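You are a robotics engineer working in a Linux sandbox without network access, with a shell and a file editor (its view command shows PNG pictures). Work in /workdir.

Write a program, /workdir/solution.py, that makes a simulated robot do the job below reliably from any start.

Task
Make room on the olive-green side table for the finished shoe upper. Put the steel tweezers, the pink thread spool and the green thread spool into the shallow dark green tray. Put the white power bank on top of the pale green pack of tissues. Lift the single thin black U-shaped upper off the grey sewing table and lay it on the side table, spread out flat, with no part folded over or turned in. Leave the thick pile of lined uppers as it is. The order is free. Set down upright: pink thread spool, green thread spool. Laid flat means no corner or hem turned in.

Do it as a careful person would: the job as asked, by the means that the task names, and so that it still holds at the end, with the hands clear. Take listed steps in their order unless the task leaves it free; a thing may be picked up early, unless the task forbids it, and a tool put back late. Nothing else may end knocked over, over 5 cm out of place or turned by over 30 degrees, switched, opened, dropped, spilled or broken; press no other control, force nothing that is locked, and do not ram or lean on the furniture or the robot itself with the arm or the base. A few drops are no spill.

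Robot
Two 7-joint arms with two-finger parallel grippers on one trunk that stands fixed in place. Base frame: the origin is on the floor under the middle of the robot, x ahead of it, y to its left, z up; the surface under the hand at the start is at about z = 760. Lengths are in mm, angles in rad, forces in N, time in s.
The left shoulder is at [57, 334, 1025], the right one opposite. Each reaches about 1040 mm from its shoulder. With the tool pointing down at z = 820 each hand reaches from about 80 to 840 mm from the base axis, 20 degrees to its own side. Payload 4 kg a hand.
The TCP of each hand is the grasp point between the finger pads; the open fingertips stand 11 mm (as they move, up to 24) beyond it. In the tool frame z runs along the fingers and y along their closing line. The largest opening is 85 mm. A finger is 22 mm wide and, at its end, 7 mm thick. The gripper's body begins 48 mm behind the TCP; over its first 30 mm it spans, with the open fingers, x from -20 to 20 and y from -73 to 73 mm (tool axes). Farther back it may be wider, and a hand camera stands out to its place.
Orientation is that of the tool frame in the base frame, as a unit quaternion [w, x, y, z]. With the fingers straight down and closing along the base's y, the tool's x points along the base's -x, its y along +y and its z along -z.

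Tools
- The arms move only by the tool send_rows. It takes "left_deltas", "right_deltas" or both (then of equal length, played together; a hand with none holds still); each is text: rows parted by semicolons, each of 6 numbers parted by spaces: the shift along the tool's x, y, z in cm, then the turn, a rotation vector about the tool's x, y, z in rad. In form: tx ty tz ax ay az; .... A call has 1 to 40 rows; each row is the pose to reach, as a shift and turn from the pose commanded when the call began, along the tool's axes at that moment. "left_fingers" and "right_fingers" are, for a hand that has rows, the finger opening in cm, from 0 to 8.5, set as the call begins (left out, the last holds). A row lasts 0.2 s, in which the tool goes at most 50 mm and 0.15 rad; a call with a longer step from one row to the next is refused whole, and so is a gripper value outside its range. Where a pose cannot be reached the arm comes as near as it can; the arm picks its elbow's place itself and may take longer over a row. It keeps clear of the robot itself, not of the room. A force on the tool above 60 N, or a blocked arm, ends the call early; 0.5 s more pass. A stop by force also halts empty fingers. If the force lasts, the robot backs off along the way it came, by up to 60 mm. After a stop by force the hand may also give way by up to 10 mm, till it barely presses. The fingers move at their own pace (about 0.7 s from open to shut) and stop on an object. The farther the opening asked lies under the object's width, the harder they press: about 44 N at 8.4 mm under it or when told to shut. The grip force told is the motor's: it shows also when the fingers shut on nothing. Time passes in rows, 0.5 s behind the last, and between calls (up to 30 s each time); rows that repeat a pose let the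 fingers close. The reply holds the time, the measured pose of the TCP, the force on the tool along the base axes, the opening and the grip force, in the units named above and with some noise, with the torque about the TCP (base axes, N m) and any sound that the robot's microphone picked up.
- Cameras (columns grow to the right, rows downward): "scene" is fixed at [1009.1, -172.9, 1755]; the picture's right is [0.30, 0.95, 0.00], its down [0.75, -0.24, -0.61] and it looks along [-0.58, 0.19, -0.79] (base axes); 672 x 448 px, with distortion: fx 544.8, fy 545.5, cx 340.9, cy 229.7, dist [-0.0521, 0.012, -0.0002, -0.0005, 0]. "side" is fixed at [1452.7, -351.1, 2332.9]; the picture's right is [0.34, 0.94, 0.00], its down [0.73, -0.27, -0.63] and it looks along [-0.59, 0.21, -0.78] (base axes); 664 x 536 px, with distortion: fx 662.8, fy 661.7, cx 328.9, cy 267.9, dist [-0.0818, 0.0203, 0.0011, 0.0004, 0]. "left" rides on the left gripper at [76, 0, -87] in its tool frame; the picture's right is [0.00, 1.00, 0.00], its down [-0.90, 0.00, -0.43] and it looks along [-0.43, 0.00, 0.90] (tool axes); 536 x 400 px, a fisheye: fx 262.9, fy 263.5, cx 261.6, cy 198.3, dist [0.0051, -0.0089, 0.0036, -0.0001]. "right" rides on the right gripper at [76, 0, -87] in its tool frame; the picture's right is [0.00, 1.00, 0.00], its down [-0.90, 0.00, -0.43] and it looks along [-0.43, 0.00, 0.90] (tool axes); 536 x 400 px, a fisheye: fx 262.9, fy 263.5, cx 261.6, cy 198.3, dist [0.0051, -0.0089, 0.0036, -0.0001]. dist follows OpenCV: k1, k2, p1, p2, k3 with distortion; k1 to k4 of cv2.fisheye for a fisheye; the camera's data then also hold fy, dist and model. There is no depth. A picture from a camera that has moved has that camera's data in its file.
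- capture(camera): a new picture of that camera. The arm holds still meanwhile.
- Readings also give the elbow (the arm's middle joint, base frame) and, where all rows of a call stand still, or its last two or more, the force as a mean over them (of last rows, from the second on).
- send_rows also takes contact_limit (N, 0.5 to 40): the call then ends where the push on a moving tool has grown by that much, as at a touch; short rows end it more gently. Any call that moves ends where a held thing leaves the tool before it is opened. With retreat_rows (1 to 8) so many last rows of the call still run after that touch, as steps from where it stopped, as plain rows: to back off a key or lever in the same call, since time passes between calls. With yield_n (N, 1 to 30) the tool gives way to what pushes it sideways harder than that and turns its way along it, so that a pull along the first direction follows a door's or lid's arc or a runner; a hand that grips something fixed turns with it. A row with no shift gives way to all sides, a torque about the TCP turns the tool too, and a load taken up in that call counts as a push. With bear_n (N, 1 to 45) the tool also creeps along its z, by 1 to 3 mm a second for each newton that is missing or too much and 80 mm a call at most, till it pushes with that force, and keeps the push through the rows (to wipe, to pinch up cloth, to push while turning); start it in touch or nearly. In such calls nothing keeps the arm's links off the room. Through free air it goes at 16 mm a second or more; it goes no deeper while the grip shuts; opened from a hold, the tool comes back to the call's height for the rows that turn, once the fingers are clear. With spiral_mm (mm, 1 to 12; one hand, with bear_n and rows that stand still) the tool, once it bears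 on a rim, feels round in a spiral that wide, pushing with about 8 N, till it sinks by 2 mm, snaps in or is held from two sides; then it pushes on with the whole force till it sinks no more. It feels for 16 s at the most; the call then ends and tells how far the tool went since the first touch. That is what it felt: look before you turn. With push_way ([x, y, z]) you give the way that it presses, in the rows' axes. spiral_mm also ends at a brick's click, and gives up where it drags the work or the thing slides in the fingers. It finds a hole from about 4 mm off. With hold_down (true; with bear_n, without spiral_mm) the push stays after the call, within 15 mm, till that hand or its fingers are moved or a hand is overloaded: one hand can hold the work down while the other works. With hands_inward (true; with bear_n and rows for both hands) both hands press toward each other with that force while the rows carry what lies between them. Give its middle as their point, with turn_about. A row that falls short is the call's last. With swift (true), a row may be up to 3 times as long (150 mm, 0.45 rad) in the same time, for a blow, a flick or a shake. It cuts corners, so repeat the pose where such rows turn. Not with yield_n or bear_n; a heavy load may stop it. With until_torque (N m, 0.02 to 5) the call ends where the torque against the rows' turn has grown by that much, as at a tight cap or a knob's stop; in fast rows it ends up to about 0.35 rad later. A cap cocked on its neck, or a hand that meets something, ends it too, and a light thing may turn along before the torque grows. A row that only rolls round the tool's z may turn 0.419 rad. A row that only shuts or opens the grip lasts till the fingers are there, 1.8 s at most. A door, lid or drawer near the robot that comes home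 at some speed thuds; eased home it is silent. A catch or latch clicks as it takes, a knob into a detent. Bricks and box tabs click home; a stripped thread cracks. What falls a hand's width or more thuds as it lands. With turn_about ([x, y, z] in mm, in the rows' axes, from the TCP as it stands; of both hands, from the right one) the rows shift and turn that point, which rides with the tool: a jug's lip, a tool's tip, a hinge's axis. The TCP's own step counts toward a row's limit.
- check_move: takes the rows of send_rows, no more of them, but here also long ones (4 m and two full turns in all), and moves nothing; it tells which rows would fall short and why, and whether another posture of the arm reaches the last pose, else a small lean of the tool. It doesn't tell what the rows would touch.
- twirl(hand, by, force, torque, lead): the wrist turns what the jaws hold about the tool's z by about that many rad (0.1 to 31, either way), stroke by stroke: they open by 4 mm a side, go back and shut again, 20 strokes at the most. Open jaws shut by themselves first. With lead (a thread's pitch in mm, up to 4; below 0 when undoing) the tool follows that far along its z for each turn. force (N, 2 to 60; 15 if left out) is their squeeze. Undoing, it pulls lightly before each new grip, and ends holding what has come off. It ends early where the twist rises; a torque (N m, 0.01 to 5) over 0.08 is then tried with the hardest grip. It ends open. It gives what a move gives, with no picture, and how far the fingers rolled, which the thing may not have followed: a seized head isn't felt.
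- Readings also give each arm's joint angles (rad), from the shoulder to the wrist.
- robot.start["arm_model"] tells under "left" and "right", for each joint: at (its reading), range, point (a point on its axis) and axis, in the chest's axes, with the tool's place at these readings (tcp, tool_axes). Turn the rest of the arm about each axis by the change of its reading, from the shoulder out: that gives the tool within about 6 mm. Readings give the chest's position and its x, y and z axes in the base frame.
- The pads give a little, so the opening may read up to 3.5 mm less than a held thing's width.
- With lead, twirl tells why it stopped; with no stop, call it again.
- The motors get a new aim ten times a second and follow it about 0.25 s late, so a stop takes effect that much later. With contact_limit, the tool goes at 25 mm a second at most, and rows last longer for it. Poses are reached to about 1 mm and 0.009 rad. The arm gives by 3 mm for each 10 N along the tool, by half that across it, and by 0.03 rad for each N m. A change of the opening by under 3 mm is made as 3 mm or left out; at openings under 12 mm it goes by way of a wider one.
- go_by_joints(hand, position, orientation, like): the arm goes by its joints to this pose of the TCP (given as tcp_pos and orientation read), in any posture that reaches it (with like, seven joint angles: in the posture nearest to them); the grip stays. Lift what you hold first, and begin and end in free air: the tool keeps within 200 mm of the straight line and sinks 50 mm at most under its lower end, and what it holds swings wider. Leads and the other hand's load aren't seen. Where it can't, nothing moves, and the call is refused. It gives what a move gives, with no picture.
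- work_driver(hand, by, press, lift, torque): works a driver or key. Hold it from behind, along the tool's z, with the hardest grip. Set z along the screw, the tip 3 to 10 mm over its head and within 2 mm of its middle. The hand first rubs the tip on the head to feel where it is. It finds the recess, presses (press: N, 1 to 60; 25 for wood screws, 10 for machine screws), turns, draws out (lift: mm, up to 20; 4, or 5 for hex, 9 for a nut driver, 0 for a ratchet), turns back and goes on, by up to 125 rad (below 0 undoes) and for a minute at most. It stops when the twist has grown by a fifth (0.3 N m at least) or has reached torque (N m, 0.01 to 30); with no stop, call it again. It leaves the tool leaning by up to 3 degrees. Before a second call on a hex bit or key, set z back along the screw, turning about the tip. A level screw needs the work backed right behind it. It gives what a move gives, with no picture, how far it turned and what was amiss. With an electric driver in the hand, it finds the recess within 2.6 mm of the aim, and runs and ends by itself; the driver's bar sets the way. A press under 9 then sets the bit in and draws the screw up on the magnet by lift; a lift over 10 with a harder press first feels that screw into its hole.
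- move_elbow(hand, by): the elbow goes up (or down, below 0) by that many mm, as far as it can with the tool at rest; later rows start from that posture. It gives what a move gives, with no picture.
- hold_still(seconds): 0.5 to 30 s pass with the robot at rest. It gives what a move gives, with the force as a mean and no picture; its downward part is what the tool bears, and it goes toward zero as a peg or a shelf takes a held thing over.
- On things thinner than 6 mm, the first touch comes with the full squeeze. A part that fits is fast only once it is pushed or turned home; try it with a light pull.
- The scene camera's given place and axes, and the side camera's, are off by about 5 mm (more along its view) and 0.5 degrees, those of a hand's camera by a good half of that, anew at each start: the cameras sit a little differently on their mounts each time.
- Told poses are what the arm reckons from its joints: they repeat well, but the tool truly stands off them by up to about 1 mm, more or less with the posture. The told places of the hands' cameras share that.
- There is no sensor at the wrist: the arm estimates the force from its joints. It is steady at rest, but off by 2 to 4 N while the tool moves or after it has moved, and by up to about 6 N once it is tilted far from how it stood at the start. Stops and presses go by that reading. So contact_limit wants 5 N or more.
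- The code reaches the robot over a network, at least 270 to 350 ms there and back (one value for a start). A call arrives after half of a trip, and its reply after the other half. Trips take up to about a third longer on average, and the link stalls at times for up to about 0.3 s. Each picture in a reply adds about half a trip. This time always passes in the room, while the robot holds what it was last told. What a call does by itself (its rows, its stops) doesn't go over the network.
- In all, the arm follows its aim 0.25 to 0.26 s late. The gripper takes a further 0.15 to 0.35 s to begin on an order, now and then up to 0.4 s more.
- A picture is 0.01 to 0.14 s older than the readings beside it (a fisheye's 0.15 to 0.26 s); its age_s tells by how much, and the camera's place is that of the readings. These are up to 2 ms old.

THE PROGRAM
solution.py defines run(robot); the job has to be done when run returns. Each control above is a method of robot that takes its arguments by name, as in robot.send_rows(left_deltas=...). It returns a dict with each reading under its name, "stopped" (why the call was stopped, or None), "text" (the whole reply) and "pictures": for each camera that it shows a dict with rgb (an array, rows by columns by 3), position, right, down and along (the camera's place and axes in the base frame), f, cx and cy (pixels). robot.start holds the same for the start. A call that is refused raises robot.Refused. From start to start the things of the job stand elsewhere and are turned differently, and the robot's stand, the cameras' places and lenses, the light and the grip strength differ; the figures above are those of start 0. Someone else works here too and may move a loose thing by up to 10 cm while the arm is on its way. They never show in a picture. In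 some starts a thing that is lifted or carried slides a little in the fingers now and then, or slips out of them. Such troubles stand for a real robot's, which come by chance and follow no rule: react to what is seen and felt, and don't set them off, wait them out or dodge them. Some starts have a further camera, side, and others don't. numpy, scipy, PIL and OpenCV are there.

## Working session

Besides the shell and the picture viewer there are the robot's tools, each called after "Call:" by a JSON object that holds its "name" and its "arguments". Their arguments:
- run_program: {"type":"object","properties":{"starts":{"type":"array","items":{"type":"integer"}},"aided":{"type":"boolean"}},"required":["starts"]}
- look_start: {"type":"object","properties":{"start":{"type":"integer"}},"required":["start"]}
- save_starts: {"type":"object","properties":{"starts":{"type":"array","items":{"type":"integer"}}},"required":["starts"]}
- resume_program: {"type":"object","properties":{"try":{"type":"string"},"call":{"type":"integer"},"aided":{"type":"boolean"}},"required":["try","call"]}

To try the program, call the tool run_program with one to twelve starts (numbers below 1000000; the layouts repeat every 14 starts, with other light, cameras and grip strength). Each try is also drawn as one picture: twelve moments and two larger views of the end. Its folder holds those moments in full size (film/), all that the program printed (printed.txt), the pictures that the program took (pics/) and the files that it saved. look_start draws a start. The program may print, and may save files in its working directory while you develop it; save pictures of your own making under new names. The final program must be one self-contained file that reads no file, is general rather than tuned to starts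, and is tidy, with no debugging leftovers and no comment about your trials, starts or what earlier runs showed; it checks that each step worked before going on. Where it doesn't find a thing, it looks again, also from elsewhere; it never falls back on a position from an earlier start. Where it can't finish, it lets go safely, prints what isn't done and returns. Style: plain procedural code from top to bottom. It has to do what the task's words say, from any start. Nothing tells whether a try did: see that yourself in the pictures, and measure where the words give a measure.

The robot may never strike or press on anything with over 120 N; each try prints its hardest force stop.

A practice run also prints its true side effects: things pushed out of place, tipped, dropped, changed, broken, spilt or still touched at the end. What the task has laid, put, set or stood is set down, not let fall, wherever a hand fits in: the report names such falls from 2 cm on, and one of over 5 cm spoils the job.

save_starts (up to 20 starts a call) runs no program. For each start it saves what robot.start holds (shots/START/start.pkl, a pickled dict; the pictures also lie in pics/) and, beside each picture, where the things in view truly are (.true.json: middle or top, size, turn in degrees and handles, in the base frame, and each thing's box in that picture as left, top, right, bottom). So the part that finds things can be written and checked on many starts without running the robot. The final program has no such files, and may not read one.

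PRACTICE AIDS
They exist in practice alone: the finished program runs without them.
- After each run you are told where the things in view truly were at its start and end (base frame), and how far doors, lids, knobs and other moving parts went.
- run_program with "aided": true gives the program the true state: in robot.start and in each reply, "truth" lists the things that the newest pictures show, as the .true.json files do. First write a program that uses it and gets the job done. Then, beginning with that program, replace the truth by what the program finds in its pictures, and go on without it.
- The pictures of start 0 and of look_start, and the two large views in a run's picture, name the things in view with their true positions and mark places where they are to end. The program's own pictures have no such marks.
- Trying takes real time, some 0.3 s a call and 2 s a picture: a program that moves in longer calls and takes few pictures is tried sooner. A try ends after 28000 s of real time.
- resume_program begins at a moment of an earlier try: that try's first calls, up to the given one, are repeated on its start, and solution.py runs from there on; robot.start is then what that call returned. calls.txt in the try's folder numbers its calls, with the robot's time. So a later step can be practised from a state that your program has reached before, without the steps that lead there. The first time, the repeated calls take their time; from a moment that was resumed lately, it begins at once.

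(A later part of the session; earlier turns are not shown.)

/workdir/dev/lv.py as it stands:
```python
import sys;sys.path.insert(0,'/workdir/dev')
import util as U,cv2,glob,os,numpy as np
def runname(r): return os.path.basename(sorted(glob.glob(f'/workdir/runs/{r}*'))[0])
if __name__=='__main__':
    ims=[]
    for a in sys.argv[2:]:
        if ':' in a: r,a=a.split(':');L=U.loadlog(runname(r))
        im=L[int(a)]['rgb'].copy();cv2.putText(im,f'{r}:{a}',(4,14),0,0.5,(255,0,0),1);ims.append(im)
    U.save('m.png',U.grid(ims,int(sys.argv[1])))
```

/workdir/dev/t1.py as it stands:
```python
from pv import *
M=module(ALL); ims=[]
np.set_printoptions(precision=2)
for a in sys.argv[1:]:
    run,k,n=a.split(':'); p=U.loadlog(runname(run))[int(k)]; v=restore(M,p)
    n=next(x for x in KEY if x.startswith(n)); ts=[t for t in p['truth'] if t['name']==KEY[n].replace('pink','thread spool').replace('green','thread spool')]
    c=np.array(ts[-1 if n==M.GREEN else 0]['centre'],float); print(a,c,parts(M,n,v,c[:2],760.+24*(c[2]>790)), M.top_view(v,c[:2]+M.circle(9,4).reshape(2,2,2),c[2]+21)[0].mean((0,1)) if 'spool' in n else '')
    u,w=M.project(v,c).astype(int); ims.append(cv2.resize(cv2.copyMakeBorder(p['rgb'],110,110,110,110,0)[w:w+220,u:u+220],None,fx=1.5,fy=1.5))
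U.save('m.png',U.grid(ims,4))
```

Call:
{"name": "run_program", "arguments": {"starts": [0,3,6], "aided": true}}

```text
start 0: the program ran to its end; ended at 389 s after 162 calls; force stops 0; side effects: none; picture: runs/018_start0/film.png
truly, at the start (base frame, mm): tweezers middle [340.0, 95.0, 764.0], turned -85.0 degrees; bobbin tray middle [310.0, -280.0, 765.0], turned -90.0 degrees; thread spool middle [370.0, 250.0, 781.0], turned -90.0 degrees; thread spool middle [470.0, 150.0, 781.0], turned -90.0 degrees; power bank middle [274.0, 141.0, 770.0], turned -87.0 degrees; pack of tissues middle [370.0, -450.0, 772.0], turned -90.0 degrees; shoe upper middle [574.0, -116.0, 762.0], its own corners [[463.0, -53.0, 762.0], [459.0, -208.0, 762.0], [727.0, -216.0, 762.0], [631.0, 57.0, 762.0]], 100% lying open; side table top [470.0, 400.0, 760.0], turned -90.0 degrees
truly, at the end (base frame, mm): tweezers middle [284.0, -281.0, 768.0], turned -91.0 degrees; bobbin tray middle [307.0, -280.0, 765.0], turned -90.0 degrees; thread spool middle [325.0, -246.0, 785.0], turned 153.0 degrees; thread spool middle [311.0, -315.0, 785.0], turned -105.0 degrees; power bank middle [372.0, -449.0, 794.0], turned -91.0 degrees; pack of tissues middle [370.0, -450.0, 772.0], turned -90.0 degrees; shoe upper middle [485.0, 354.0, 762.0], its own corners [[358.0, 361.0, 762.0], [422.0, 224.0, 762.0], [666.0, 335.0, 762.0], [457.0, 531.0, 762.0]], 100% lying open; side table top [470.0, 400.0, 760.0], turned -90.0 degrees; foot pressure screw middle [448.0, -587.0, 1019.0], turned to 135.0 degrees (shut 0.0, open 270.0); pre-tension nut middle [363.0, -625.0, 980.0], turned to 135.0 degrees (shut 0.0, open 270.0); foot lifter middle [489.0, -570.0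, 862.0], turned to -0.0 degrees (shut 0.0, open 80.0); winder spindle middle [450.0, -775.0, 996.0], turned to 0.0 degrees (shut 0.0, open 360.0); winder latch middle [433.0, -812.0, 1003.0], turned to 0.0 degrees (shut 0.0, open 48.0); presser foot middle [439.0, -588.0, 784.0], slid to -0.0 (shut 0.0, open 13.0); slide plate middle [430.0, -548.0, 760.0], slid to -0.0 (shut 0.0, open 45.0); seam key middle [456.0, -875.0, 1025.0], slid to -0.0 (shut 0.0, open 3.0)
truly, parts that move: foot pressure screw turns from 0 (shut) to 270 (open) degrees: 135 at the start, 135 to 135 on the way, 135 at the end; foot lifter turns from 0 (shut) to 80 (open) degrees: -0 at the start, -0 to -0 on the way, -0 at the end; pre-tension nut turns from 0 (shut) to 270 (open) degrees: 135 at the start, 135 to 135 on the way, 135 at the end; slide plate slides from 0 (shut) to 45 (open) mm: -0 at the start, -0 to -0 on the way, -0 at the end; presser foot slides from 0 (shut) to 13 (open) mm: -0 at the start, -0 to -0 on the way, -0 at the end; needle bar slides from 0 (shut) to 31 (open) mm: 0 at the start, 0 to 0 on the way, 0 at the end; winder spindle turns from 0 (shut) to 360 (open) degrees: 0 at the start, 0 to 0 on the way, 0 at the end; winder latch turns from 0 (shut) to 48 (open) degrees: 0 at the start, 0 to 0 on the way, 0 at the end
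All done.

start 3: the program ran to its end; ended at 678 s after 285 calls; force stops 0; side effects: bobbin tray was pushed out of place; picture: runs/018_start3/film.png
truly, at the start (base frame, mm): tweezers middle [279.0, 143.0, 764.0], turned -129.0 degrees; bobbin tray middle [304.0, -99.0, 765.0], turned -178.0 degrees; thread spool middle [419.0, 542.0, 781.0], turned 60.0 degrees; thread spool middle [358.0, 522.0, 781.0], turned -108.0 degrees; power bank middle [494.0, 371.0, 770.0], turned 74.0 degrees; pack of tissues middle [331.0, -322.0, 772.0], turned 90.0 degrees; shoe upper middle [574.0, -66.0, 762.0], its own corners [[463.0, -3.0, 762.0], [459.0, -158.0, 762.0], [727.0, -166.0, 762.0], [631.0, 107.0, 762.0]], 100% lying open; side table top [470.0, 450.0, 760.0], turned -90.0 degrees
truly, at the end (base frame, mm): tweezers middle [257.0, 0.0, 768.0], turned -114.0 degrees; bobbin tray middle [273.0, -15.0, 765.0], turned -115.0 degrees; thread spool middle [307.0, 8.0, 785.0], turned 95.0 degrees; thread spool middle [276.0, -53.0, 785.0], turned 44.0 degrees; power bank middle [330.0, -322.0, 794.0], turned 90.0 degrees; pack of tissues middle [331.0, -322.0, 772.0], turned 90.0 degrees; shoe upper middle [483.0, 405.0, 762.0], its own corners [[356.0, 419.0, 762.0], [412.0, 279.0, 762.0], [663.0, 374.0, 762.0], [462.0, 580.0, 762.0]], 100% lying open; side table top [470.0, 450.0, 760.0], turned -90.0 degrees; foot pressure screw middle [448.0, -537.0, 1019.0], turned to 135.0 degrees (shut 0.0, open 270.0); pre-tension nut middle [363.0, -575.0, 980.0], turned to 135.0 degrees (shut 0.0, open 270.0); winder spindle middle [450.0, -725.0, 996.0], turned to 0.0 degrees (shut 0.0, open 360.0); winder latch middle [433.0, -762.0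, 1003.0], turned to 0.0 degrees (shut 0.0, open 48.0); foot lifter middle [489.0, -520.0, 862.0], turned to -0.0 degrees (shut 0.0, open 80.0); seam key middle [456.0, -825.0, 1025.0], slid to -0.0 (shut 0.0, open 3.0); presser foot middle [439.0, -538.0, 784.0], slid to -0.0 (shut 0.0, open 13.0); tack key middle [456.0, -864.0, 1025.0], slid to -0.0 (shut 0.0, open 3.0)
truly, parts that move: foot pressure screw turns from 0 (shut) to 270 (open) degrees: 135 at the start, 135 to 135 on the way, 135 at the end; pre-tension nut turns from 0 (shut) to 270 (open) degrees: 135 at the start, 135 to 135 on the way, 135 at the end; foot lifter turns from 0 (shut) to 80 (open) degrees: -0 at the start, -0 to -0 on the way, -0 at the end; tension nut turns from 0 (shut) to 270 (open) degrees: 135 at the start, 135 to 135 on the way, 135 at the end; slide plate slides from 0 (shut) to 45 (open) mm: -0 at the start, -0 to -0 on the way, -0 at the end; presser foot slides from 0 (shut) to 13 (open) mm: -0 at the start, -0 to -0 on the way, -0 at the end; winder spindle turns from 0 (shut) to 360 (open) degrees: 0 at the start, 0 to 0 on the way, 0 at the end; needle bar slides from 0 (shut) to 31 (open) mm: 0 at the start, 0 to 0 on the way, 0 at the end
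All done.

start 6: the program ran to its end; ended at 507 s after 216 calls; force stops 0; side effects: bobbin tray was pushed out of place; picture: runs/018_start6/film.png
truly, at the start (base frame, mm): tweezers middle [401.0, 119.0, 764.0], turned -124.0 degrees; bobbin tray middle [305.0, -135.0, 765.0], turned -41.0 degrees; thread spool middle [427.0, 554.0, 781.0], turned 140.0 degrees; thread spool middle [306.0, 377.0, 781.0], turned -50.0 degrees; power bank middle [295.0, 82.0, 770.0], turned 25.0 degrees; pack of tissues middle [264.0, -517.0, 772.0], turned -10.0 degrees; shoe upper middle [574.0, -166.0, 762.0], its own corners [[463.0, -103.0, 762.0], [459.0, -258.0, 762.0], [727.0, -266.0, 762.0], [631.0, 7.0, 762.0]], 100% lying open; side table top [470.0, 350.0, 760.0], turned -90.0 degrees
truly, at the end (base frame, mm): tweezers middle [266.0, -110.0, 768.0], turned 103.0 degrees; bobbin tray middle [295.0, -106.0, 765.0], turned -79.0 degrees; thread spool middle [300.0, -66.0, 785.0], turned -174.0 degrees; thread spool middle [324.0, -133.0, 785.0], turned -115.0 degrees; power bank middle [264.0, -517.0, 794.0], turned -9.0 degrees; pack of tissues middle [264.0, -517.0, 772.0], turned -10.0 degrees; shoe upper middle [483.0, 312.0, 762.0], its own corners [[356.0, 327.0, 762.0], [411.0, 186.0, 762.0], [662.0, 280.0, 762.0], [462.0, 486.0, 762.0]], 100% lying open; side table top [470.0, 350.0, 760.0], turned -90.0 degrees; foot pressure screw middle [448.0, -637.0, 1019.0], turned to 135.0 degrees (shut 0.0, open 270.0); pre-tension nut middle [363.0, -675.0, 980.0], turned to 135.0 degrees (shut 0.0, open 270.0); foot lifter middle [489.0, -620.0, 862.0], turned to -0.0 degrees (shut 0.0, open 80.0); winder spindle middle [450.0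, -825.0, 996.0], turned to 0.0 degrees (shut 0.0, open 360.0); winder latch middle [433.0, -862.0, 1003.0], turned to 0.0 degrees (shut 0.0, open 48.0); presser foot middle [439.0, -638.0, 784.0], slid to -0.0 (shut 0.0, open 13.0); slide plate middle [430.0, -598.0, 760.0], slid to -0.0 (shut 0.0, open 45.0); seam key middle [456.0, -925.0, 1025.0], slid to -0.0 (shut 0.0, open 3.0)
truly, parts that move: foot pressure screw turns from 0 (shut) to 270 (open) degrees: 135 at the start, 135 to 135 on the way, 135 at the end; foot lifter turns from 0 (shut) to 80 (open) degrees: -0 at the start, -0 to -0 on the way, -0 at the end; pre-tension nut turns from 0 (shut) to 270 (open) degrees: 135 at the start, 135 to 135 on the way, 135 at the end; presser foot slides from 0 (shut) to 13 (open) mm: -0 at the start, -0 to -0 on the way, -0 at the end; slide plate slides from 0 (shut) to 45 (open) mm: -0 at the start, -0 to -0 on the way, -0 at the end; needle bar slides from 0 (shut) to 31 (open) mm: 0 at the start, 0 to 0 on the way, 0 at the end; tension nut turns from 0 (shut) to 270 (open) degrees: 135 at the start, 135 to 135 on the way, 135 at the end; stitch length dial turns from 0 (shut) to 180 (open) degrees: 90 at the start, 90 to 90 on the way, 90 at the end
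All done.
```

```bash
cd /workdir; for s in 0 3 6; do echo "=== $s"; grep -vE "look#|lower|^ *[0-9.]+   spot  <(tray|pack|power|tweez)" runs/018_start$s/out.txt | cut -c1-165 | sed -n '5,200p' | head -${N:-62}; done > /tmp/o.txt; sed -n 1,64p /tmp/o.txt
```

```text
=== 0
  46.2 approach  pink spool -> (62.3 right [371 250 797 0.04 0.00] final_drop)
  56.4 take  right pink spool [371 250 797 0.04 0.00] -> True | z 855.0 w 27.3 F [-0.4, -0.6, -1.5]
  56.4 FAULT pink
  58.6 !! send right err 40 [371 251 815 0.04 -0.90] w 27.3 None [0.93, 1.41, -0.199, 0.019, -0.14, 1.951, -0.988] | right hand out of reach, approached as far as th
  61.8 !! send right err 19 [371 251 875 0.04 0.00] w 49.7 None [0.925, 1.401, -0.197, 0.038, -0.154, 1.944, -0.984] | right hand out of reach, approached as far as 
  67.3 !! send right err 18 [369 249 890 0.04 -0.42] w 49.7 None [0.923, 1.391, -0.295, 0.019, -0.063, 1.974, -0.993] | right hand out of reach, approached as far as
  68.4 !! send right err 14 [369 249 890 0.04 -0.42] w 49.7 None [0.927, 1.384, -0.293, 0.019, -0.063, 1.977, -0.998] | right hand out of reach, approached as far as
  69.6 !! send right err 12 [369 249 890 0.04 -0.42] w 85.0 None [0.925, 1.381, -0.293, 0.019, -0.063, 1.979, -0.998] | right hand out of reach, approached as far as
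  70.7 !! send right err 9 [369 249 890 0.04 -0.42] w 85.0 None [0.929, 1.37, -0.29, 0.028, -0.059, 1.977, -1.002] | right hand out of reach, approached as far as th
  70.7   spot  <pink s 383,160 yaw 128 LYING s0.97 v1.00> err -1 +0 tilt 90
  70.7 top_end view <pink s 383,160 yaw 128 LYING s0.97 v1.00> -> None
  74.2   spot  <green  471,150 yaw 0 s1.00 v1.00> err +1 +0
  74.2   spot  <pink s 402,160 yaw 0 INVERTED s0.94 v0.92> err +18 -0 tilt 90
  74.2 approach  green spool -> (60.6 right [471 150 797 0.34 0.00] final_drop)
  84.7 take  right green spool [471 150 797 0.34 0.00] -> True | z 855.7 w 27.3 F [-0.5, -0.6, -1.0]
  89.4 carry  right green spool [471 150 797 0.34 0.00] final_drop -> [331 -314 799 0.07 0.00] | z 853.7 w 27.3 F [-0.4, 0.1, -0.2]
  89.4 FAULT green
 103.6   spot  <green  311,-315 yaw 0 s1.00 v1.00> err -2 -0
 108.8 approach  power bank -> (58.3 right [272 142 782 0.04 0.00] final_drop)
 119.3 take  right power bank [272 142 782 0.04 0.00] -> True | z 840.2 w 61.9 F [-0.2, -0.7, -2.6]
 125.9 carry  right power bank [272 142 782 0.04 0.00] final_drop -> [370 -449 806 -0.03 0.00] | z 839.7 w 61.9 F [-1.1, -0.5, -2.6]
 146.8   spot  <pink s 383,161 yaw 125 LYING s0.98 v1.00> err -1 +1 tilt 90
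 146.8 top_end view <pink s 383,161 yaw 125 LYING s0.98 v1.00> -> 8.5
 150.5   spot  <pink s 384,161 yaw 125 LYING s1.00 v1.00> err +0 +1 tilt 90
 150.5 top_end view <pink s 384,161 yaw 125 LYING s1.00 v1.00> -> None
 150.5 approach  pink spool -> (51.6 left [388 155 787 -0.96 0.00] halfway_drop)
 161.0 take  left pink spool [388 155 787 -0.96 0.00] -> True | z 845.0 w 16.4 F [0.2, -0.2, -0.4]
 163.9 carry  left pink spool [388 155 787 -0.96 0.00] halfway_drop -> [441 61 787 -1.90 0.00] | z 844.9 w 16.4 F [0.4, -0.3, -0.2]
 176.4   spot  <pink s 441,66 yaw 75 LYING s1.00 v1.00> err +0 +1 tilt 90
 176.4 top_end view <pink s 441,66 yaw 75 LYING s1.00 v1.00> -> None
 179.7   spot  <pink s 441,67 yaw 75 LYING s0.90 v1.00> err +0 +2 tilt 90
 179.7 top_end view <pink s 441,67 yaw 75 LYING s0.90 v1.00> -> 7.6
 188.3   spot  <pink s 442,63 yaw 72 LYING s0.96 v1.00> err +1 -2 tilt 90
 188.3 top_end view <pink s 442,63 yaw 72 LYING s0.96 v1.00> -> 1.3
 188.3 approach  pink spool -> (42.7 left [444 69 789 1.26 -0.55] righting_drop)
 198.5 take  left pink spool [444 69 789 1.26 -0.55] -> True | z 846.9 w 16.4 F [-0.7, 0.1, -0.3]
 206.1 carry  left pink spool [444 69 789 1.26 -0.55] righting_drop -> [441 123 788 -1.43 1.02] | z 847.5 w 16.4 F [0.0, 1.1, 0.7]
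 219.3   spot  <pink s 443,103 yaw 0 s0.99 v1.00> err -1 -1
 222.2   spot  <pink s 444,103 yaw 0 s0.99 v1.00> err +0 -1
 222.2 approach  pink spool -> (63.0 left [444 103 797 -1.32 0.00] final_drop)
 231.9 take  left pink spool [444 103 797 -1.32 0.00] -> True | z 855.8 w 27.3 F [-0.6, -0.3, -0.7]
 236.0 carry  left pink spool [444 103 797 -1.32 0.00] final_drop -> [328 -248 799 -1.13 0.00] | z 855.4 w 27.3 F [-0.3, -0.3, -0.7]
 249.4   spot  <pink s 327,-245 yaw 0 s1.00 v1.00> err -0 +1
 253.5 approach  tweezers -> (21.4 left [339 95 785 -1.47 0.00] final_drop)
 266.4 take  left tweezers [339 95 785 -1.47 0.00] -> True | z 843.8 w 8.8 F [-1.2, -0.9, -0.5]
 270.4 carry  left tweezers [339 95 785 -1.47 0.00] final_drop -> [286 -281 787 -1.59 0.00] | z 844.3 w 8.8 F [0.1, -0.8, 0.5]
 287.6 examine <shoe u 574,-117 yaw 20 s0.96 v1.00> flat True gap 4 toe 0.96 true [574.0, -116.0, 762.0] open 1.0 top 762.0
 287.6 pinch_plan 1 0 -> ([480 -151 781 -1.23 0.00] 1)
 305.4 pinch_up  [480 -151 781 -1.23 0.00] -> True
 305.4 FAULT upper
 320.9 examine <shoe u 470,149 yaw 52 s0.59 v1.00> flat False gap 69 toe None true [483.0, 146.0, 768.0] open 0.94 top 802.0
 320.9 pinch_plan 0 1 -> ([464 286 781 0.04 0.00] -1)
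 341.0 pinch_up  [464 286 781 0.04 0.00] -> True
 364.4 lay_down  -1 -> None
 374.3 examine <shoe u 486,353 yaw 47 s0.95 v1.00> flat True gap 11 toe 0.95 true [485.0, 354.0, 762.0] open 1.0 top 766.0
 384.3   spot  <pink s 324,-246 yaw 0 s1.00 v1.00> err -1 +0
 384.3   spot  <green  309,-315 yaw 0 s1.00 v1.00> err -2 -0
 389.0 end cpu 35 <side t 483,348 yaw 0 s0.77 v0.96> <tray 308,-280 yaw 90 s0.80 v1.00> <pack o 370,-449 yaw 0 s0.83 v0.99> <shoe u 486,353 yaw 47 s0.95 v1.00> <twee
=== 3
  58.3 take  right tweezers [280 144 785 0.90 0.00] -> True | z 843.2 w 8.8 F [0.8, -1.1, -1.5]
  61.1 carry  right tweezers [280 144 785 0.90 0.00] final_drop -> [307 -76 787 0.01 0.00] | z 843.5 w 8.8 F [0.2, 1.1, -0.4]
  82.2   spot  <pink s 420,542 yaw 0 s1.00 v1.00> err +1 +0
  82.2 approach  pink spool -> (61.8 left [420 542 797 0.52 0.00] final_drop)
```

View /workdir/runs/018_start3/film.png

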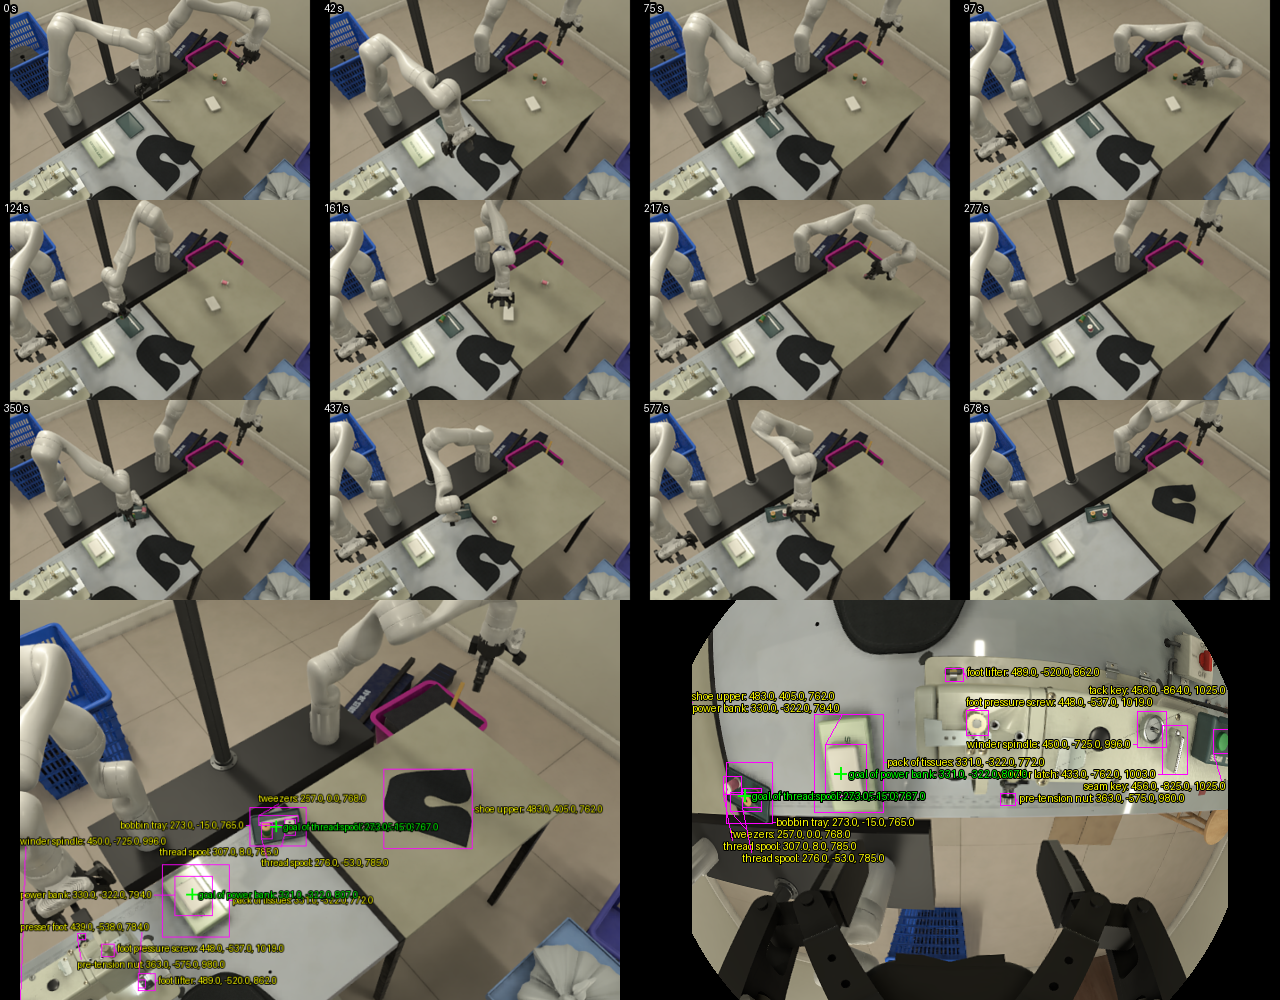

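```bash
cd /workdir; grep -vE "look#|top_end|^ *[0-9.]+   spot  <(pack|power)" runs/018_start3/out.txt | awk '$1>100' | cut -c1-150 | sed 's/  */ /g' | head -130
```

```text
 105.0 spot <pink s 425,543 yaw 27 LYING s1.00 v1.00> err +0 -1 tilt 90
 107.7 spot <green 359,523 yaw 0 s1.00 v1.00> err +1 +1
 107.7 approach green spool -> (61.6 left [359 523 797 0.56 0.00] final_drop)
 113.2 lower left 787.9 796.9 -> False | z 797.1 w 60.1 F [0.3, 0.9, -0.4]
 117.1 take left green spool [359 523 797 0.56 0.00] -> True | z 855.5 w 27.3 F [0.2, 0.4, -1.9]
 124.0 spot <tray 305,-102 yaw 2 s0.98 v0.72> err +1 -2
 124.0 carry left green spool [359 523 797 0.56 0.00] final_drop -> [272 -120 799 -1.13 0.00] | z 854.9 w 27.3 F [0.1, 2.0, -1.4]
 124.0 FAULT green
 139.2 spot <green 252,-111 yaw 117 LYING s1.00 v1.00> err -1 +2 tilt 90
 139.2 spot <tray 305,-100 yaw 2 s0.93 v1.00> err +1 -1
 144.2 approach power bank -> (47.9 left [495 370 784 -0.28 0.20] final_drop)
 150.2 lower left 774.8 783.8 -> False | z 783.8 w 85.3 F [-2.1, 1.7, -1.4]
 154.7 take left power bank [495 370 784 -0.28 0.20] -> True | z 841.7 w 61.9 F [-1.0, 1.0, -2.9]
 157.5 !! send left err 397 [354 -235 842 -1.40 0.20] w 12.0 stopped in row 9 (left hand): the held thing left the tool; the commanded pose is now the
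 157.5 carry left power bank [495 370 784 -0.28 0.20] final_drop -> None | z 841.3 w 12.0 F [-0.3, 0.6, -0.6]
 173.4 approach power bank -> (57.3 right [458 209 782 -0.72 0.00] final_drop)
 179.0 lower right 773.0 782.0 -> False | z 781.8 w 85.3 F [-0.8, -0.7, 2.2]
 183.4 take right power bank [458 209 782 -0.72 0.00] -> True | z 840.6 w 61.9 F [0.6, -0.5, -3.5]
 188.5 carry right power bank [458 209 782 -0.72 0.00] final_drop -> [332 -322 806 0.01 0.00] | z 839.8 w 61.9 F [1.2, 0.5, -3.1]
 194.9 lower right 806.0 772.0 -> True | z 802.8 w 61.9 F [0.1, -2.0, 0.9]
 207.5 spot <pink s 424,543 yaw 27 LYING s0.99 v1.00> err -1 -1 tilt 90
 207.5 approach pink spool -> (48.2 left [430 546 789 0.47 -0.55] righting_drop)
 213.3 lower left 780.2 789.2 -> False | z 789.4 w 60.5 F [-0.3, 2.2, -0.3]
 217.4 take left pink spool [430 546 789 0.47 -0.55] -> True | z 847.3 w 16.4 F [0.1, 2.5, -2.3]
 223.8 carry left pink spool [430 546 789 0.47 -0.55] righting_drop -> [442 131 788 -1.41 1.02] | z 847.1 w 16.4 F [-0.7, -0.4, 0.3]
 230.0 lower left 788.0 779.2 -> True | z 788.7 w 16.4 F [1.1, -0.8, 0.7]
 237.4 spot <pink s 445,115 yaw 0 s0.99 v1.00> err -0 -1
 240.4 spot <pink s 445,114 yaw 0 s0.99 v1.00> err -0 -2
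 240.4 approach pink spool -> (62.8 left [445 114 797 -1.04 0.00] final_drop)
 246.4 lower left 787.9 796.9 -> False | z 797.4 w 60.1 F [0.5, 1.2, -0.2]
 250.3 take left pink spool [445 114 797 -1.04 0.00] -> True | z 855.0 w 27.3 F [-0.8, 1.0, -0.9]
 253.4 spot <tray 304,-99 yaw 2 s0.88 v0.58> err -0 +0
 253.4 carry left pink spool [445 114 797 -1.04 0.00] final_drop -> [338 -115 799 -1.01 0.00] | z 853.2 w 27.3 F [-0.3, 1.4, -1.2]
 260.1 lower left 798.9 786.9 -> True | z 801.6 w 27.3 F [-0.2, 0.9, 0.6]
 266.3 spot <pink s 337,-114 yaw 0 s1.00 v1.00> err -0 -0
 266.3 spot <tray 305,-99 yaw 2 s0.86 v0.94> err +1 +0
 270.0 spot <green 252,-109 yaw 117 LYING s1.00 v1.00> err -1 +4 tilt 90
 281.4 spot <green 257,-115 yaw 117 LYING s1.00 v1.00> err +4 -2 tilt 90
 281.4 approach green spool -> (44.7 right [254 -109 789 2.05 -0.55] righting_drop)
 287.4 lower right 780.2 789.2 -> False | z 789.2 w 60.5 F [-0.7, -0.3, -0.8]
 295.6 take right green spool [254 -109 789 2.05 -0.55] -> True | z 847.9 w 16.4 F [0.2, -0.5, -2.2]
 299.7 carry right green spool [254 -109 789 2.05 -0.55] righting_drop -> [408 101 788 1.81 1.02] | z 846.1 w 16.4 F [0.4, 0.5, 2.7]
 305.7 lower right 788.0 779.2 -> True | z 789.2 w 16.4 F [1.8, -1.3, 4.1]
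 312.9 spot <green 410,113 yaw 0 s1.00 v1.00> err +1 +2
 316.8 spot <green 411,112 yaw 0 s1.00 v1.00> err +2 +1
 316.8 approach green spool -> (64.7 right [411 112 797 0.90 0.00] final_drop)
 322.1 lower right 787.9 796.9 -> False | z 796.8 w 60.1 F [0.7, -0.4, 1.8]
 326.1 take right green spool [411 112 797 0.90 0.00] -> True | z 855.3 w 27.3 F [-0.5, -0.5, -0.9]
 329.1 spot <tray 262,-26 yaw 67 s0.61 v0.95> err +4 +0
 332.0 spot <tray 260,-22 yaw 63 s0.62 v0.77> err +2 +4
 332.0 carry right green spool [411 112 797 0.90 0.00] final_drop -> [250 -42 799 0.99 0.00] | z 914.5 w 27.3 F [0.4, -1.6, -2.5]
 339.1 lower right 798.9 786.9 -> True | z 808.0 w 27.3 F [1.4, -0.8, 1.5]
 346.0 spot <green 285,-62 yaw 152 LYING s1.00 v1.00> err +1 -1 tilt 87
 346.0 spot <tray 259,-26 yaw 64 s0.60 v1.00> err +1 +0
 349.6 spot <pink s 281,18 yaw 141 LYING s0.91 v0.99> err -2 +2 tilt 86
 349.6 spot <tweeze 247,-22 yaw 54 s0.75 v1.00> err -5 -7
 359.5 spot <pink s 280,19 yaw 139 LYING s0.85 v1.00> err -3 +3 tilt 86
 363.1 spot <pink s 281,17 yaw 141 LYING s1.00 v1.00> err -2 +1 tilt 86
 363.1 spot <tweeze 237,-34 yaw 54 s0.79 v1.00> err -15 -19
 363.1 approach pink spool -> (30.9 left [287 12 787 -0.68 0.00] halfway_drop)
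 369.8 lower left 777.9 786.9 -> True | z 789.7 w 60.5 F [-0.2, 0.6, 0.3]
 375.4 take left pink spool [287 12 787 -0.68 0.00] -> True | z 845.5 w 16.4 F [0.0, 1.3, -2.1]
 378.7 carry left pink spool [287 12 787 -0.68 0.00] halfway_drop -> [403 109 787 -1.86 0.00] | z 844.5 w 16.4 F [-0.9, 1.4, -1.8]
 384.1 lower left 786.9 776.9 -> True | z 792.3 w 16.4 F [0.1, 0.7, 0.1]
 390.6 spot <pink s 404,112 yaw 75 LYING s1.00 v1.00> err -0 +0 tilt 90
 393.8 spot <pink s 404,115 yaw 77 LYING s0.98 v1.00> err -0 +3 tilt 90
 402.2 spot <pink s 404,111 yaw 75 LYING s0.99 v1.00> err -0 -1 tilt 90
 402.2 approach pink spool -> (42.7 left [405 117 789 1.30 -0.55] righting_drop)
 407.6 lower left 780.2 789.2 -> False | z 788.7 w 60.5 F [0.0, 1.1, -0.2]
 411.8 take left pink spool [405 117 789 1.30 -0.55] -> True | z 847.8 w 16.4 F [-1.2, 1.1, -0.4]
 419.5 carry left pink spool [405 117 789 1.30 -0.55] righting_drop -> [442 131 788 -1.41 1.02] | z 847.4 w 16.4 F [-0.8, 0.0, -0.4]
 425.6 lower left 788.0 779.2 -> True | z 788.7 w 16.4 F [0.4, -0.3, 0.8]
 432.9 spot <pink s 445,114 yaw 0 s1.00 v1.00> err +0 -1
 437.1 spot <green 291,-46 yaw 155 LYING s1.00 v1.00> err -5 +3 tilt 87
 440.0 spot <green 291,-46 yaw 155 LYING s1.00 v1.00> err -5 +3 tilt 87
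 440.0 approach green spool -> (48.1 left [297 -49 789 -0.44 -0.55] righting_drop)
 446.0 lower left 780.2 789.2 -> False | z 789.7 w 60.5 F [0.4, 3.0, 0.0]
 450.0 take left green spool [297 -49 789 -0.44 -0.55] -> True | z 847.3 w 27.5 F [0.5, 2.7, -0.7]
 455.2 carry left green spool [297 -49 789 -0.44 -0.55] righting_drop -> [364 131 788 -1.52 1.02] | z 846.9 w 27.5 F [0.2, -0.1, -0.4]
 461.9 lower left 788.0 779.2 -> True | z 782.7 w 27.5 F [0.1, -0.1, 0.0]
 469.0 spot <green 365,117 yaw 0 s1.00 v1.00> err -0 -1
 479.2 spot <tweeze 261,-4 yaw 60 s0.92 v1.00> err -1 -1
 479.2 approach tweezers -> (64.1 right [261 -4.35 785 1.05 0.00] final_drop)
 486.1 lower right 785.2 779.2 -> True | z 786.7 w 35.9 F [-0.1, -1.2, -0.1]
 491.3 take right tweezers [261 -4.35 785 1.05 0.00] -> True | z 843.4 w 8.8 F [-0.6, -1.2, -1.7]
 493.0 spot <tray 274,-11 yaw 63 s0.87 v0.77> err +1 +4
 495.8 spot <tray 276,-11 yaw 66 s0.86 v0.73> err +3 +4
 495.8 carry right tweezers [261 -4.35 785 1.05 0.00] final_drop -> [256 -1.99 787 1.15 0.00] | z 903.6 w 8.8 F [1.5, -0.7, 0.1]
 502.7 lower right 787.2 775.2 -> True | z 788.2 w 8.8 F [-0.6, -1.3, -0.3]
 508.6 spot <tweeze 258,-0 yaw 65 s0.90 v1.00> err +1 +1
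 508.6 spot <tray 276,-12 yaw 64 s0.85 v1.00> err +3 +2
 512.3 spot <green 366,120 yaw 0 s1.00 v1.00> err +1 +2
 512.3 approach green spool -> (64.8 right [366 120 797 0.97 0.00] final_drop)
 518.2 lower right 787.9 796.9 -> False | z 797.4 w 60.1 F [1.6, -0.2, 1.7]
 522.1 take right green spool [366 120 797 0.97 0.00] -> True | z 855.7 w 27.3 F [-0.2, -0.5, -4.0]
 524.8 spot <tray 276,-12 yaw 66 s0.81 v0.76> err +3 +2
 524.8 carry right green spool [366 120 797 0.97 0.00] final_drop -> [277 -50 799 0.91 0.00] | z 854.7 w 27.3 F [-0.4, 0.1, -1.4]
 531.4 lower right 798.9 786.9 -> True | z 801.2 w 27.3 F [1.2, -1.0, -0.7]
 537.6 spot <green 276,-53 yaw 0 s1.00 v1.00> err +0 +0
 537.6 spot <tray 277,-12 yaw 65 s0.78 v1.00> err +4 +2
 541.5 spot <pink s 446,116 yaw 0 s0.99 v1.00> err +1 +1
 541.5 approach pink spool -> (64.8 right [446 116 797 0.86 0.00] final_drop)
 546.9 lower right 787.9 796.9 -> False | z 796.0 w 60.1 F [0.0, 0.8, -0.2]
 550.9 take right pink spool [446 116 797 0.86 0.00] -> True | z 855.0 w 27.3 F [0.7, -0.5, -1.8]
 553.4 spot <tray 277,-14 yaw 64 s0.69 v0.44> err +4 +1
 553.4 carry right pink spool [446 116 797 0.86 0.00] final_drop -> [307 9 799 0.94 0.00] | z 854.8 w 27.3 F [2.6, -0.8, 0.7]
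 560.1 lower right 798.9 786.9 -> True | z 800.8 w 27.3 F [0.9, -0.6, 0.0]
 566.7 spot <pink s 307,8 yaw 0 s1.00 v1.00> err -0 -0
 566.7 spot <tray 277,-12 yaw 65 s0.61 v0.90> err +4 +4
 576.6 examine <shoe u 575,-67 yaw 19 s0.96 v1.00> flat True gap 5 toe 0.96 true [574.0, -66.0, 762.0] open 1.0 top 762.0
 576.6 pinch_plan 1 0 -> ([481 -100 781 -1.24 0.00] 1)
 583.2 lower left 781.0 772.0 -> True | z 781.9 w 60.5 F [-2.5, 2.4, 0.1]
 595.0 pinch_up [481 -100 781 -1.24 0.00] -> True
 595.0 FAULT upper
 610.0 examine <shoe u 476,193 yaw 53 s0.59 v1.00> flat False gap 71 toe None true [489.0, 189.0, 768.0] open 0.93 top 802.0
 610.0 pinch_plan 0 1 -> ([468 329 781 0.06 0.00] -1)
 616.0 lower left 781.0 772.0 -> True | z 781.8 w 60.5 F [-0.7, 1.8, 1.8]
 627.7 pinch_up [468 329 781 0.06 0.00] -> True
 640.0 lower left 786.0 780.0 -> True | z 787.4 w 4.4 F [-2.1, 1.3, 2.1]
 651.0 lay_down -1 -> None
 661.2 examine <shoe u 486,404 yaw 43 s0.92 v1.00> flat True gap 11 toe 0.92 true [483.0, 405.0, 762.0] open 1.0 top 768.0
 671.5 spot <tray 273,-12 yaw 64 s0.73 v1.00> err +0 +3
 671.5 spot <tweeze 258,-1 yaw 64 s0.86 v1.00> err +1 -1
 671.5 spot <pink s 308,9 yaw 0 s1.00 v1.00> err +1 +1
 671.5 spot <green 277,-53 yaw 0 s1.00 v1.00> err +1 +0
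 677.3 end cpu 47 <side t 485,396 yaw 0 s0.80 v0.97> <tray 273,-12 yaw 64 s0.73 v1.00> <pack o 334,-322 yaw 1 s0.79 v1.00> <shoe u 486,404 yaw 43 s0.9
```

```bash
cd /workdir; grep -vE "look#|top_end|lower|^ *[0-9.]+   spot  <(pack|power)" runs/018_start6/out.txt | awk '$1>45' | cut -c1-130 | sed 's/  */ /g' | grep -E "tray|FAULT|take|!!|LYING|INV|exam" | head -60; grep "look#" runs/018_start3/out.txt | awk '$1>265 && $1<350'; awk '$1>=0' runs/018_start3/calls.txt | sed -n '118,132p' | cut -c1-150
```

```text
 58.7 take right tweezers [403 122 785 1.00 0.00] -> True | z 844.1 w 8.8 F [-0.4, -1.0, -1.0]
 63.0 spot <tray 308,-138 yaw 139 s0.92 v0.66> err +4 -3
 75.3 spot <tray 307,-136 yaw 139 s0.92 v1.00> err +2 -2
 90.1 take left pink spool [428 554 797 0.54 0.00] -> False | z 796.9 w 0.0 F [-0.6, 0.5, 0.7]
 109.0 take left pink spool [374 550 797 0.60 0.00] -> True | z 855.2 w 27.2 F [-0.2, 0.7, -1.7]
 109.0 FAULT pink
 121.7 spot <pink s 326,524 yaw 27 LYING s1.00 v1.00> err -1 -1 tilt 90
 134.7 take left green spool [308 378 797 0.17 0.00] -> True | z 855.0 w 27.2 F [0.7, 0.8, -1.4]
 139.6 spot <tray 308,-138 yaw 140 s0.96 v0.57> err +4 -2
 139.6 FAULT green
 154.2 spot <green 343,-134 yaw 117 LYING s1.00 v1.00> err -1 +1 tilt 90
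 154.2 spot <tray 308,-136 yaw 138 s0.85 v0.87> err +2 -2
 175.8 take right power bank [294 84 782 2.02 0.00] -> True | z 840.6 w 62.1 F [-1.9, 0.4, -3.4]
 200.5 spot <pink s 326,523 yaw 27 LYING s0.97 v1.00> err -1 -2 tilt 90
 203.5 spot <pink s 327,524 yaw 27 LYING s1.00 v1.00> err +0 -1 tilt 90
 212.9 take left pink spool [333 528 787 0.47 0.00] -> True | z 845.1 w 16.3 F [1.0, 0.7, -1.1]
 229.5 spot <pink s 290,23 yaw 53 LYING s1.00 v1.00> err -0 +0 tilt 90
 232.6 spot <pink s 288,22 yaw 51 LYING s0.98 v1.00> err -2 -1 tilt 90
 232.6 spot <green 344,-147 yaw 120 LYING s0.87 v1.00> err -0 -12 tilt 90
 241.2 spot <pink s 292,23 yaw 51 LYING s0.89 v1.00> err +2 +0 tilt 90
 251.2 take left pink spool [288 18 789 -2.26 -0.55] -> True | z 847.8 w 16.3 F [0.6, -0.4, -1.4]
 281.4 take left pink spool [288 19 797 -1.72 0.00] -> True | z 855.2 w 27.2 F [-0.4, 0.2, -0.7]
 283.8 spot <tray 307,-135 yaw 139 s0.88 v0.81> err +2 +0
 296.0 spot <tray 308,-135 yaw 139 s0.78 v1.00> err +3 +0
 305.6 spot <green 342,-132 yaw 117 LYING s1.00 v1.00> err -2 +3 tilt 90
 314.2 spot <green 346,-140 yaw 117 LYING s1.00 v1.00> err +2 -5 tilt 90
 324.4 take right green spool [342 -134 789 2.05 -0.55] -> True | z 847.6 w 16.3 F [-2.7, 0.8, -1.7]
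 354.7 take right green spool [300 10 797 0.96 0.00] -> True | z 855.5 w 27.2 F [-1.1, 0.8, -1.4]
 357.2 spot <tray 298,-105 yaw 105 s0.54 v0.70> err +5 +1
 359.9 spot <tray 297,-104 yaw 101 s0.51 v0.78> err +4 +2
 372.9 spot NONE tray <tray 297,-104 yaw 102 s0.47 v1.00> true [293.0, -106.0, 765.0]
 398.0 take left tweezers [267 -114 785 -1.36 0.00] -> False | z 794.9 w 0.0 F [1.4, -1.6, 1.0]
 404.5 spot <tray 296,-106 yaw 101 s0.77 v0.99> err +0 +0
 408.6 examine <shoe u 575,-166 yaw 20 s0.96 v1.00> flat True gap 4 toe 0.96 true [574.0, -166.0, 762.0] open 1.0 top 762.0
 426.5 FAULT upper
 441.3 examine <shoe u 476,94 yaw 53 s0.58 v1.00> flat False gap 65 toe None true [489.0, 91.0, 768.0] open 0.94 top 802.0
 490.7 examine <shoe u 483,312 yaw 43 s0.92 v1.00> flat True gap 12 toe 0.92 true [483.0, 312.0, 762.0] open 1.0 top 771.0
 502.1 spot <tray 296,-104 yaw 101 s0.88 v1.00> err +0 +2
 507.3 end cpu 40 <side t 488,300 yaw 0 s0.79 v0.97> <tray 296,-104 yaw 101 s0.88 v1.00> <pack o 265,-518 yaw 81 s0.90 v1.00> <sho
 266.3 look#21 left [338 -115 890 -1.01 -0.00]
 270.0 look#22 left [255 -117 890 -1.09 -0.55]
 281.4 look#23 right [248 -102 889 2.05 -0.55]
 312.9 look#24 right [409 101 890 1.81 0.00]
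 316.8 look#25 right [410 113 890 0.90 -0.00]
 329.1 look#26 right [272 -118 855 0.79 0.00]
 332.0 look#27 right [267 -39 915 0.95 0.00]
 346.0 look#28 right [250 -42 890 0.99 0.00]
 349.6 look#29 right [340 -115 890 1.44 -0.00]
118 295.6 s send_rows
119 299.7 s send_rows
120 301.4 s send_rows
121 305.7 s send_rows
122 307.4 s send_rows
123 309.9 s send_rows
124 312.9 s send_rows
125 313.3 s capture
126 316.8 s send_rows
127 317.1 s capture
128 319.3 s send_rows
129 322.1 s send_rows
130 324.0 s send_rows
131 326.1 s send_rows
132 329.1 s send_rows
```

```bash
cd /workdir/dev; python lv.py 3 018_start3:22 23 26 018_start6:26 27 28 >/dev/null; grep "look#" ../runs/018_start6/out.txt | awk '$1>300 && $1<380'; sed -n '110,120p' ../runs/018_start3/calls.txt
```

```text
 305.6 look#26 right [350 -140 890 -1.05 -0.55]
 314.2 look#27 right [339 -126 890 2.05 -0.55]
 341.4 look#28 right [293 6.05 890 1.89 -0.00]
 345.1 look#29 right [299 10 890 0.96 0.00]
 357.2 look#30 right [345 -145 855 0.58 -0.00]
 359.9 look#31 right [323 -133 915 0.65 0.00]
 372.9 look#32 right [323 -132 890 0.65 0.00]
 377.7 look#33 right [291 -151 890 -0.74 -0.00]
110 270.0 s send_rows
111 270.4 s capture
112 276.5 s send_rows
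113 281.4 s send_rows
114 281.8 s capture
115 284.6 s send_rows
116 287.4 s send_rows
117 293.5 s send_rows
118 295.6 s send_rows
119 299.7 s send_rows
120 301.4 s send_rows
```

View /workdir/dev/m.png

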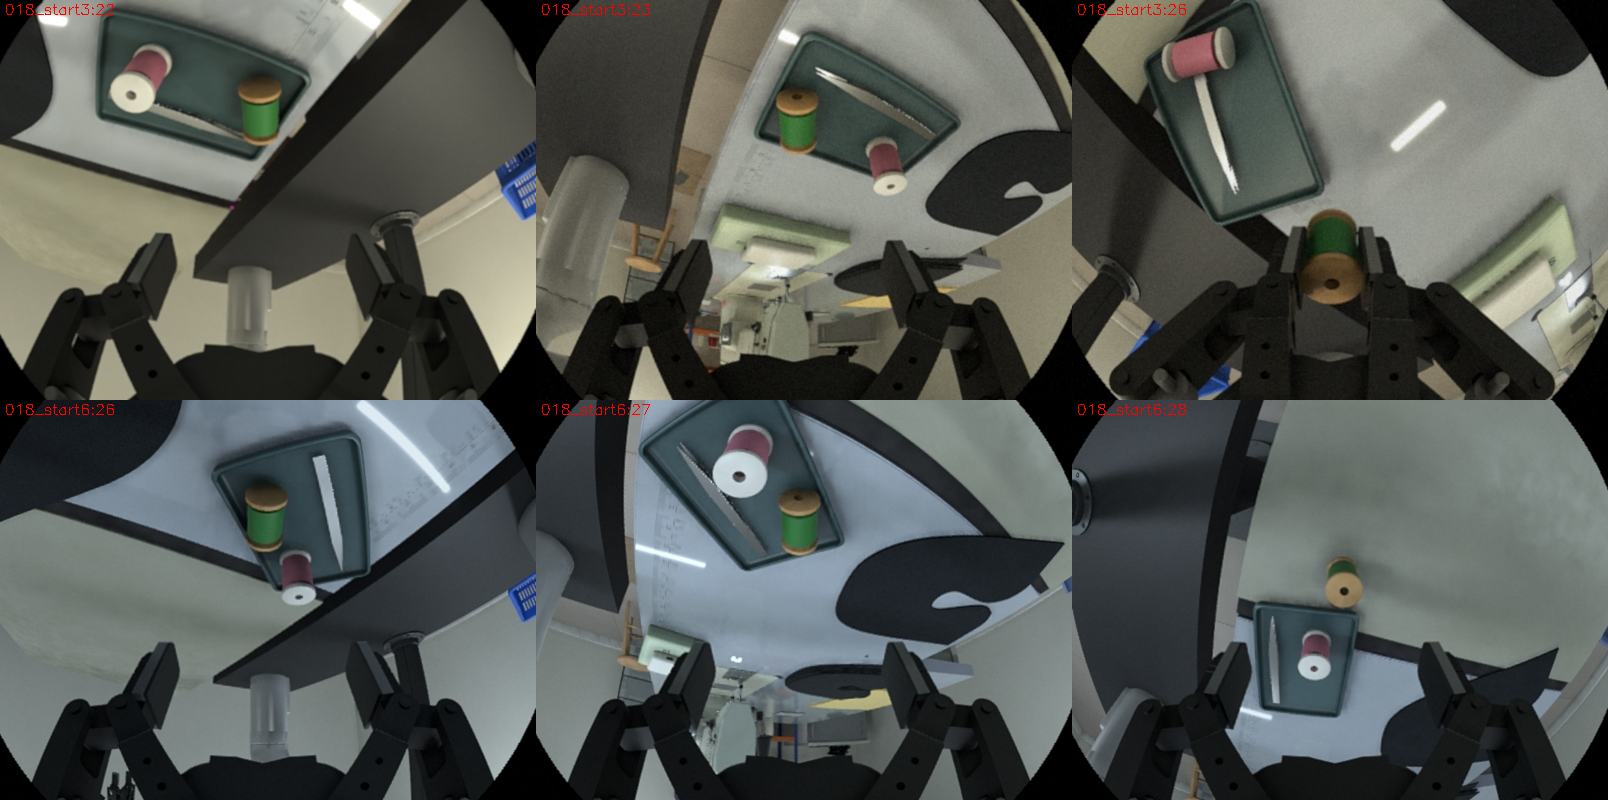

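```bash
cd /workdir/dev; python t1.py 018_start6:30:tray 018_start6:31:tray 018_start6:32:tray 018_start6:33:tray 018_start3:26:tray 018_start3:28:tray 018_start3:21:tray 017_start68:12:tray 2>&1 | cut -c1-220
```

```text
018_start6:30:tray [ 293. -106.  765.] tray (298,-104) yaw 103 s0.56 v0.68 | edge+0.30: 0.96/0.67  teal+0.30: -0.16/0.68  dark+0.20: 0.90/0.68  dark-0.20: -0.65/0.68 
018_start6:31:tray [ 293. -106.  765.] tray (297,-104) yaw 101 s0.51 v0.78 | edge+0.30: 0.96/0.76  teal+0.30: -0.30/0.82  dark+0.20: 0.85/0.77  dark-0.20: -0.81/0.76 
018_start6:32:tray [ 293. -106.  765.] tray (296,-104) yaw 102 s0.47 v1.00 | edge+0.30: 0.98/1.00  teal+0.30: -0.56/1.00  dark+0.20: 0.98/1.00  dark-0.20: -0.73/1.00 
018_start6:33:tray [ 293. -106.  765.] tray (294,-110) yaw 101 s0.79 v0.90 | edge+0.30: 0.96/0.85  teal+0.30: 0.57/1.00  dark+0.20: 0.90/0.89  dark-0.20: -0.80/0.81 
018_start3:26:tray [258. -26. 765.] tray (262,-26) yaw 67 s0.61 v0.95 | edge+0.30: 0.95/0.93  teal+0.30: 0.45/1.00  dark+0.20: 0.95/0.96  dark-0.20: 0.02/0.88 
018_start3:28:tray [258. -26. 765.] tray (260,-26) yaw 63 s0.60 v1.00 | edge+0.30: 0.93/1.00  teal+0.30: 0.38/1.00  dark+0.20: 0.98/1.00  dark-0.20: -0.03/1.00 
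018_start3:21:tray [304. -99. 765.] tray (305,-99) yaw 2 s0.86 v0.94 | edge+0.30: 0.99/0.93  teal+0.30: 0.58/1.00  dark+0.20: 0.97/0.94  dark-0.20: -1.00/0.88 
017_start68:12:tray [ 374. -301.  765.] tray (376,-303) yaw 164 s0.67 v0.80 | edge+0.30: 0.97/0.75  teal+0.30: 0.10/0.89  dark+0.20: 0.92/0.77  dark-0.20: -0.99/0.75 
```

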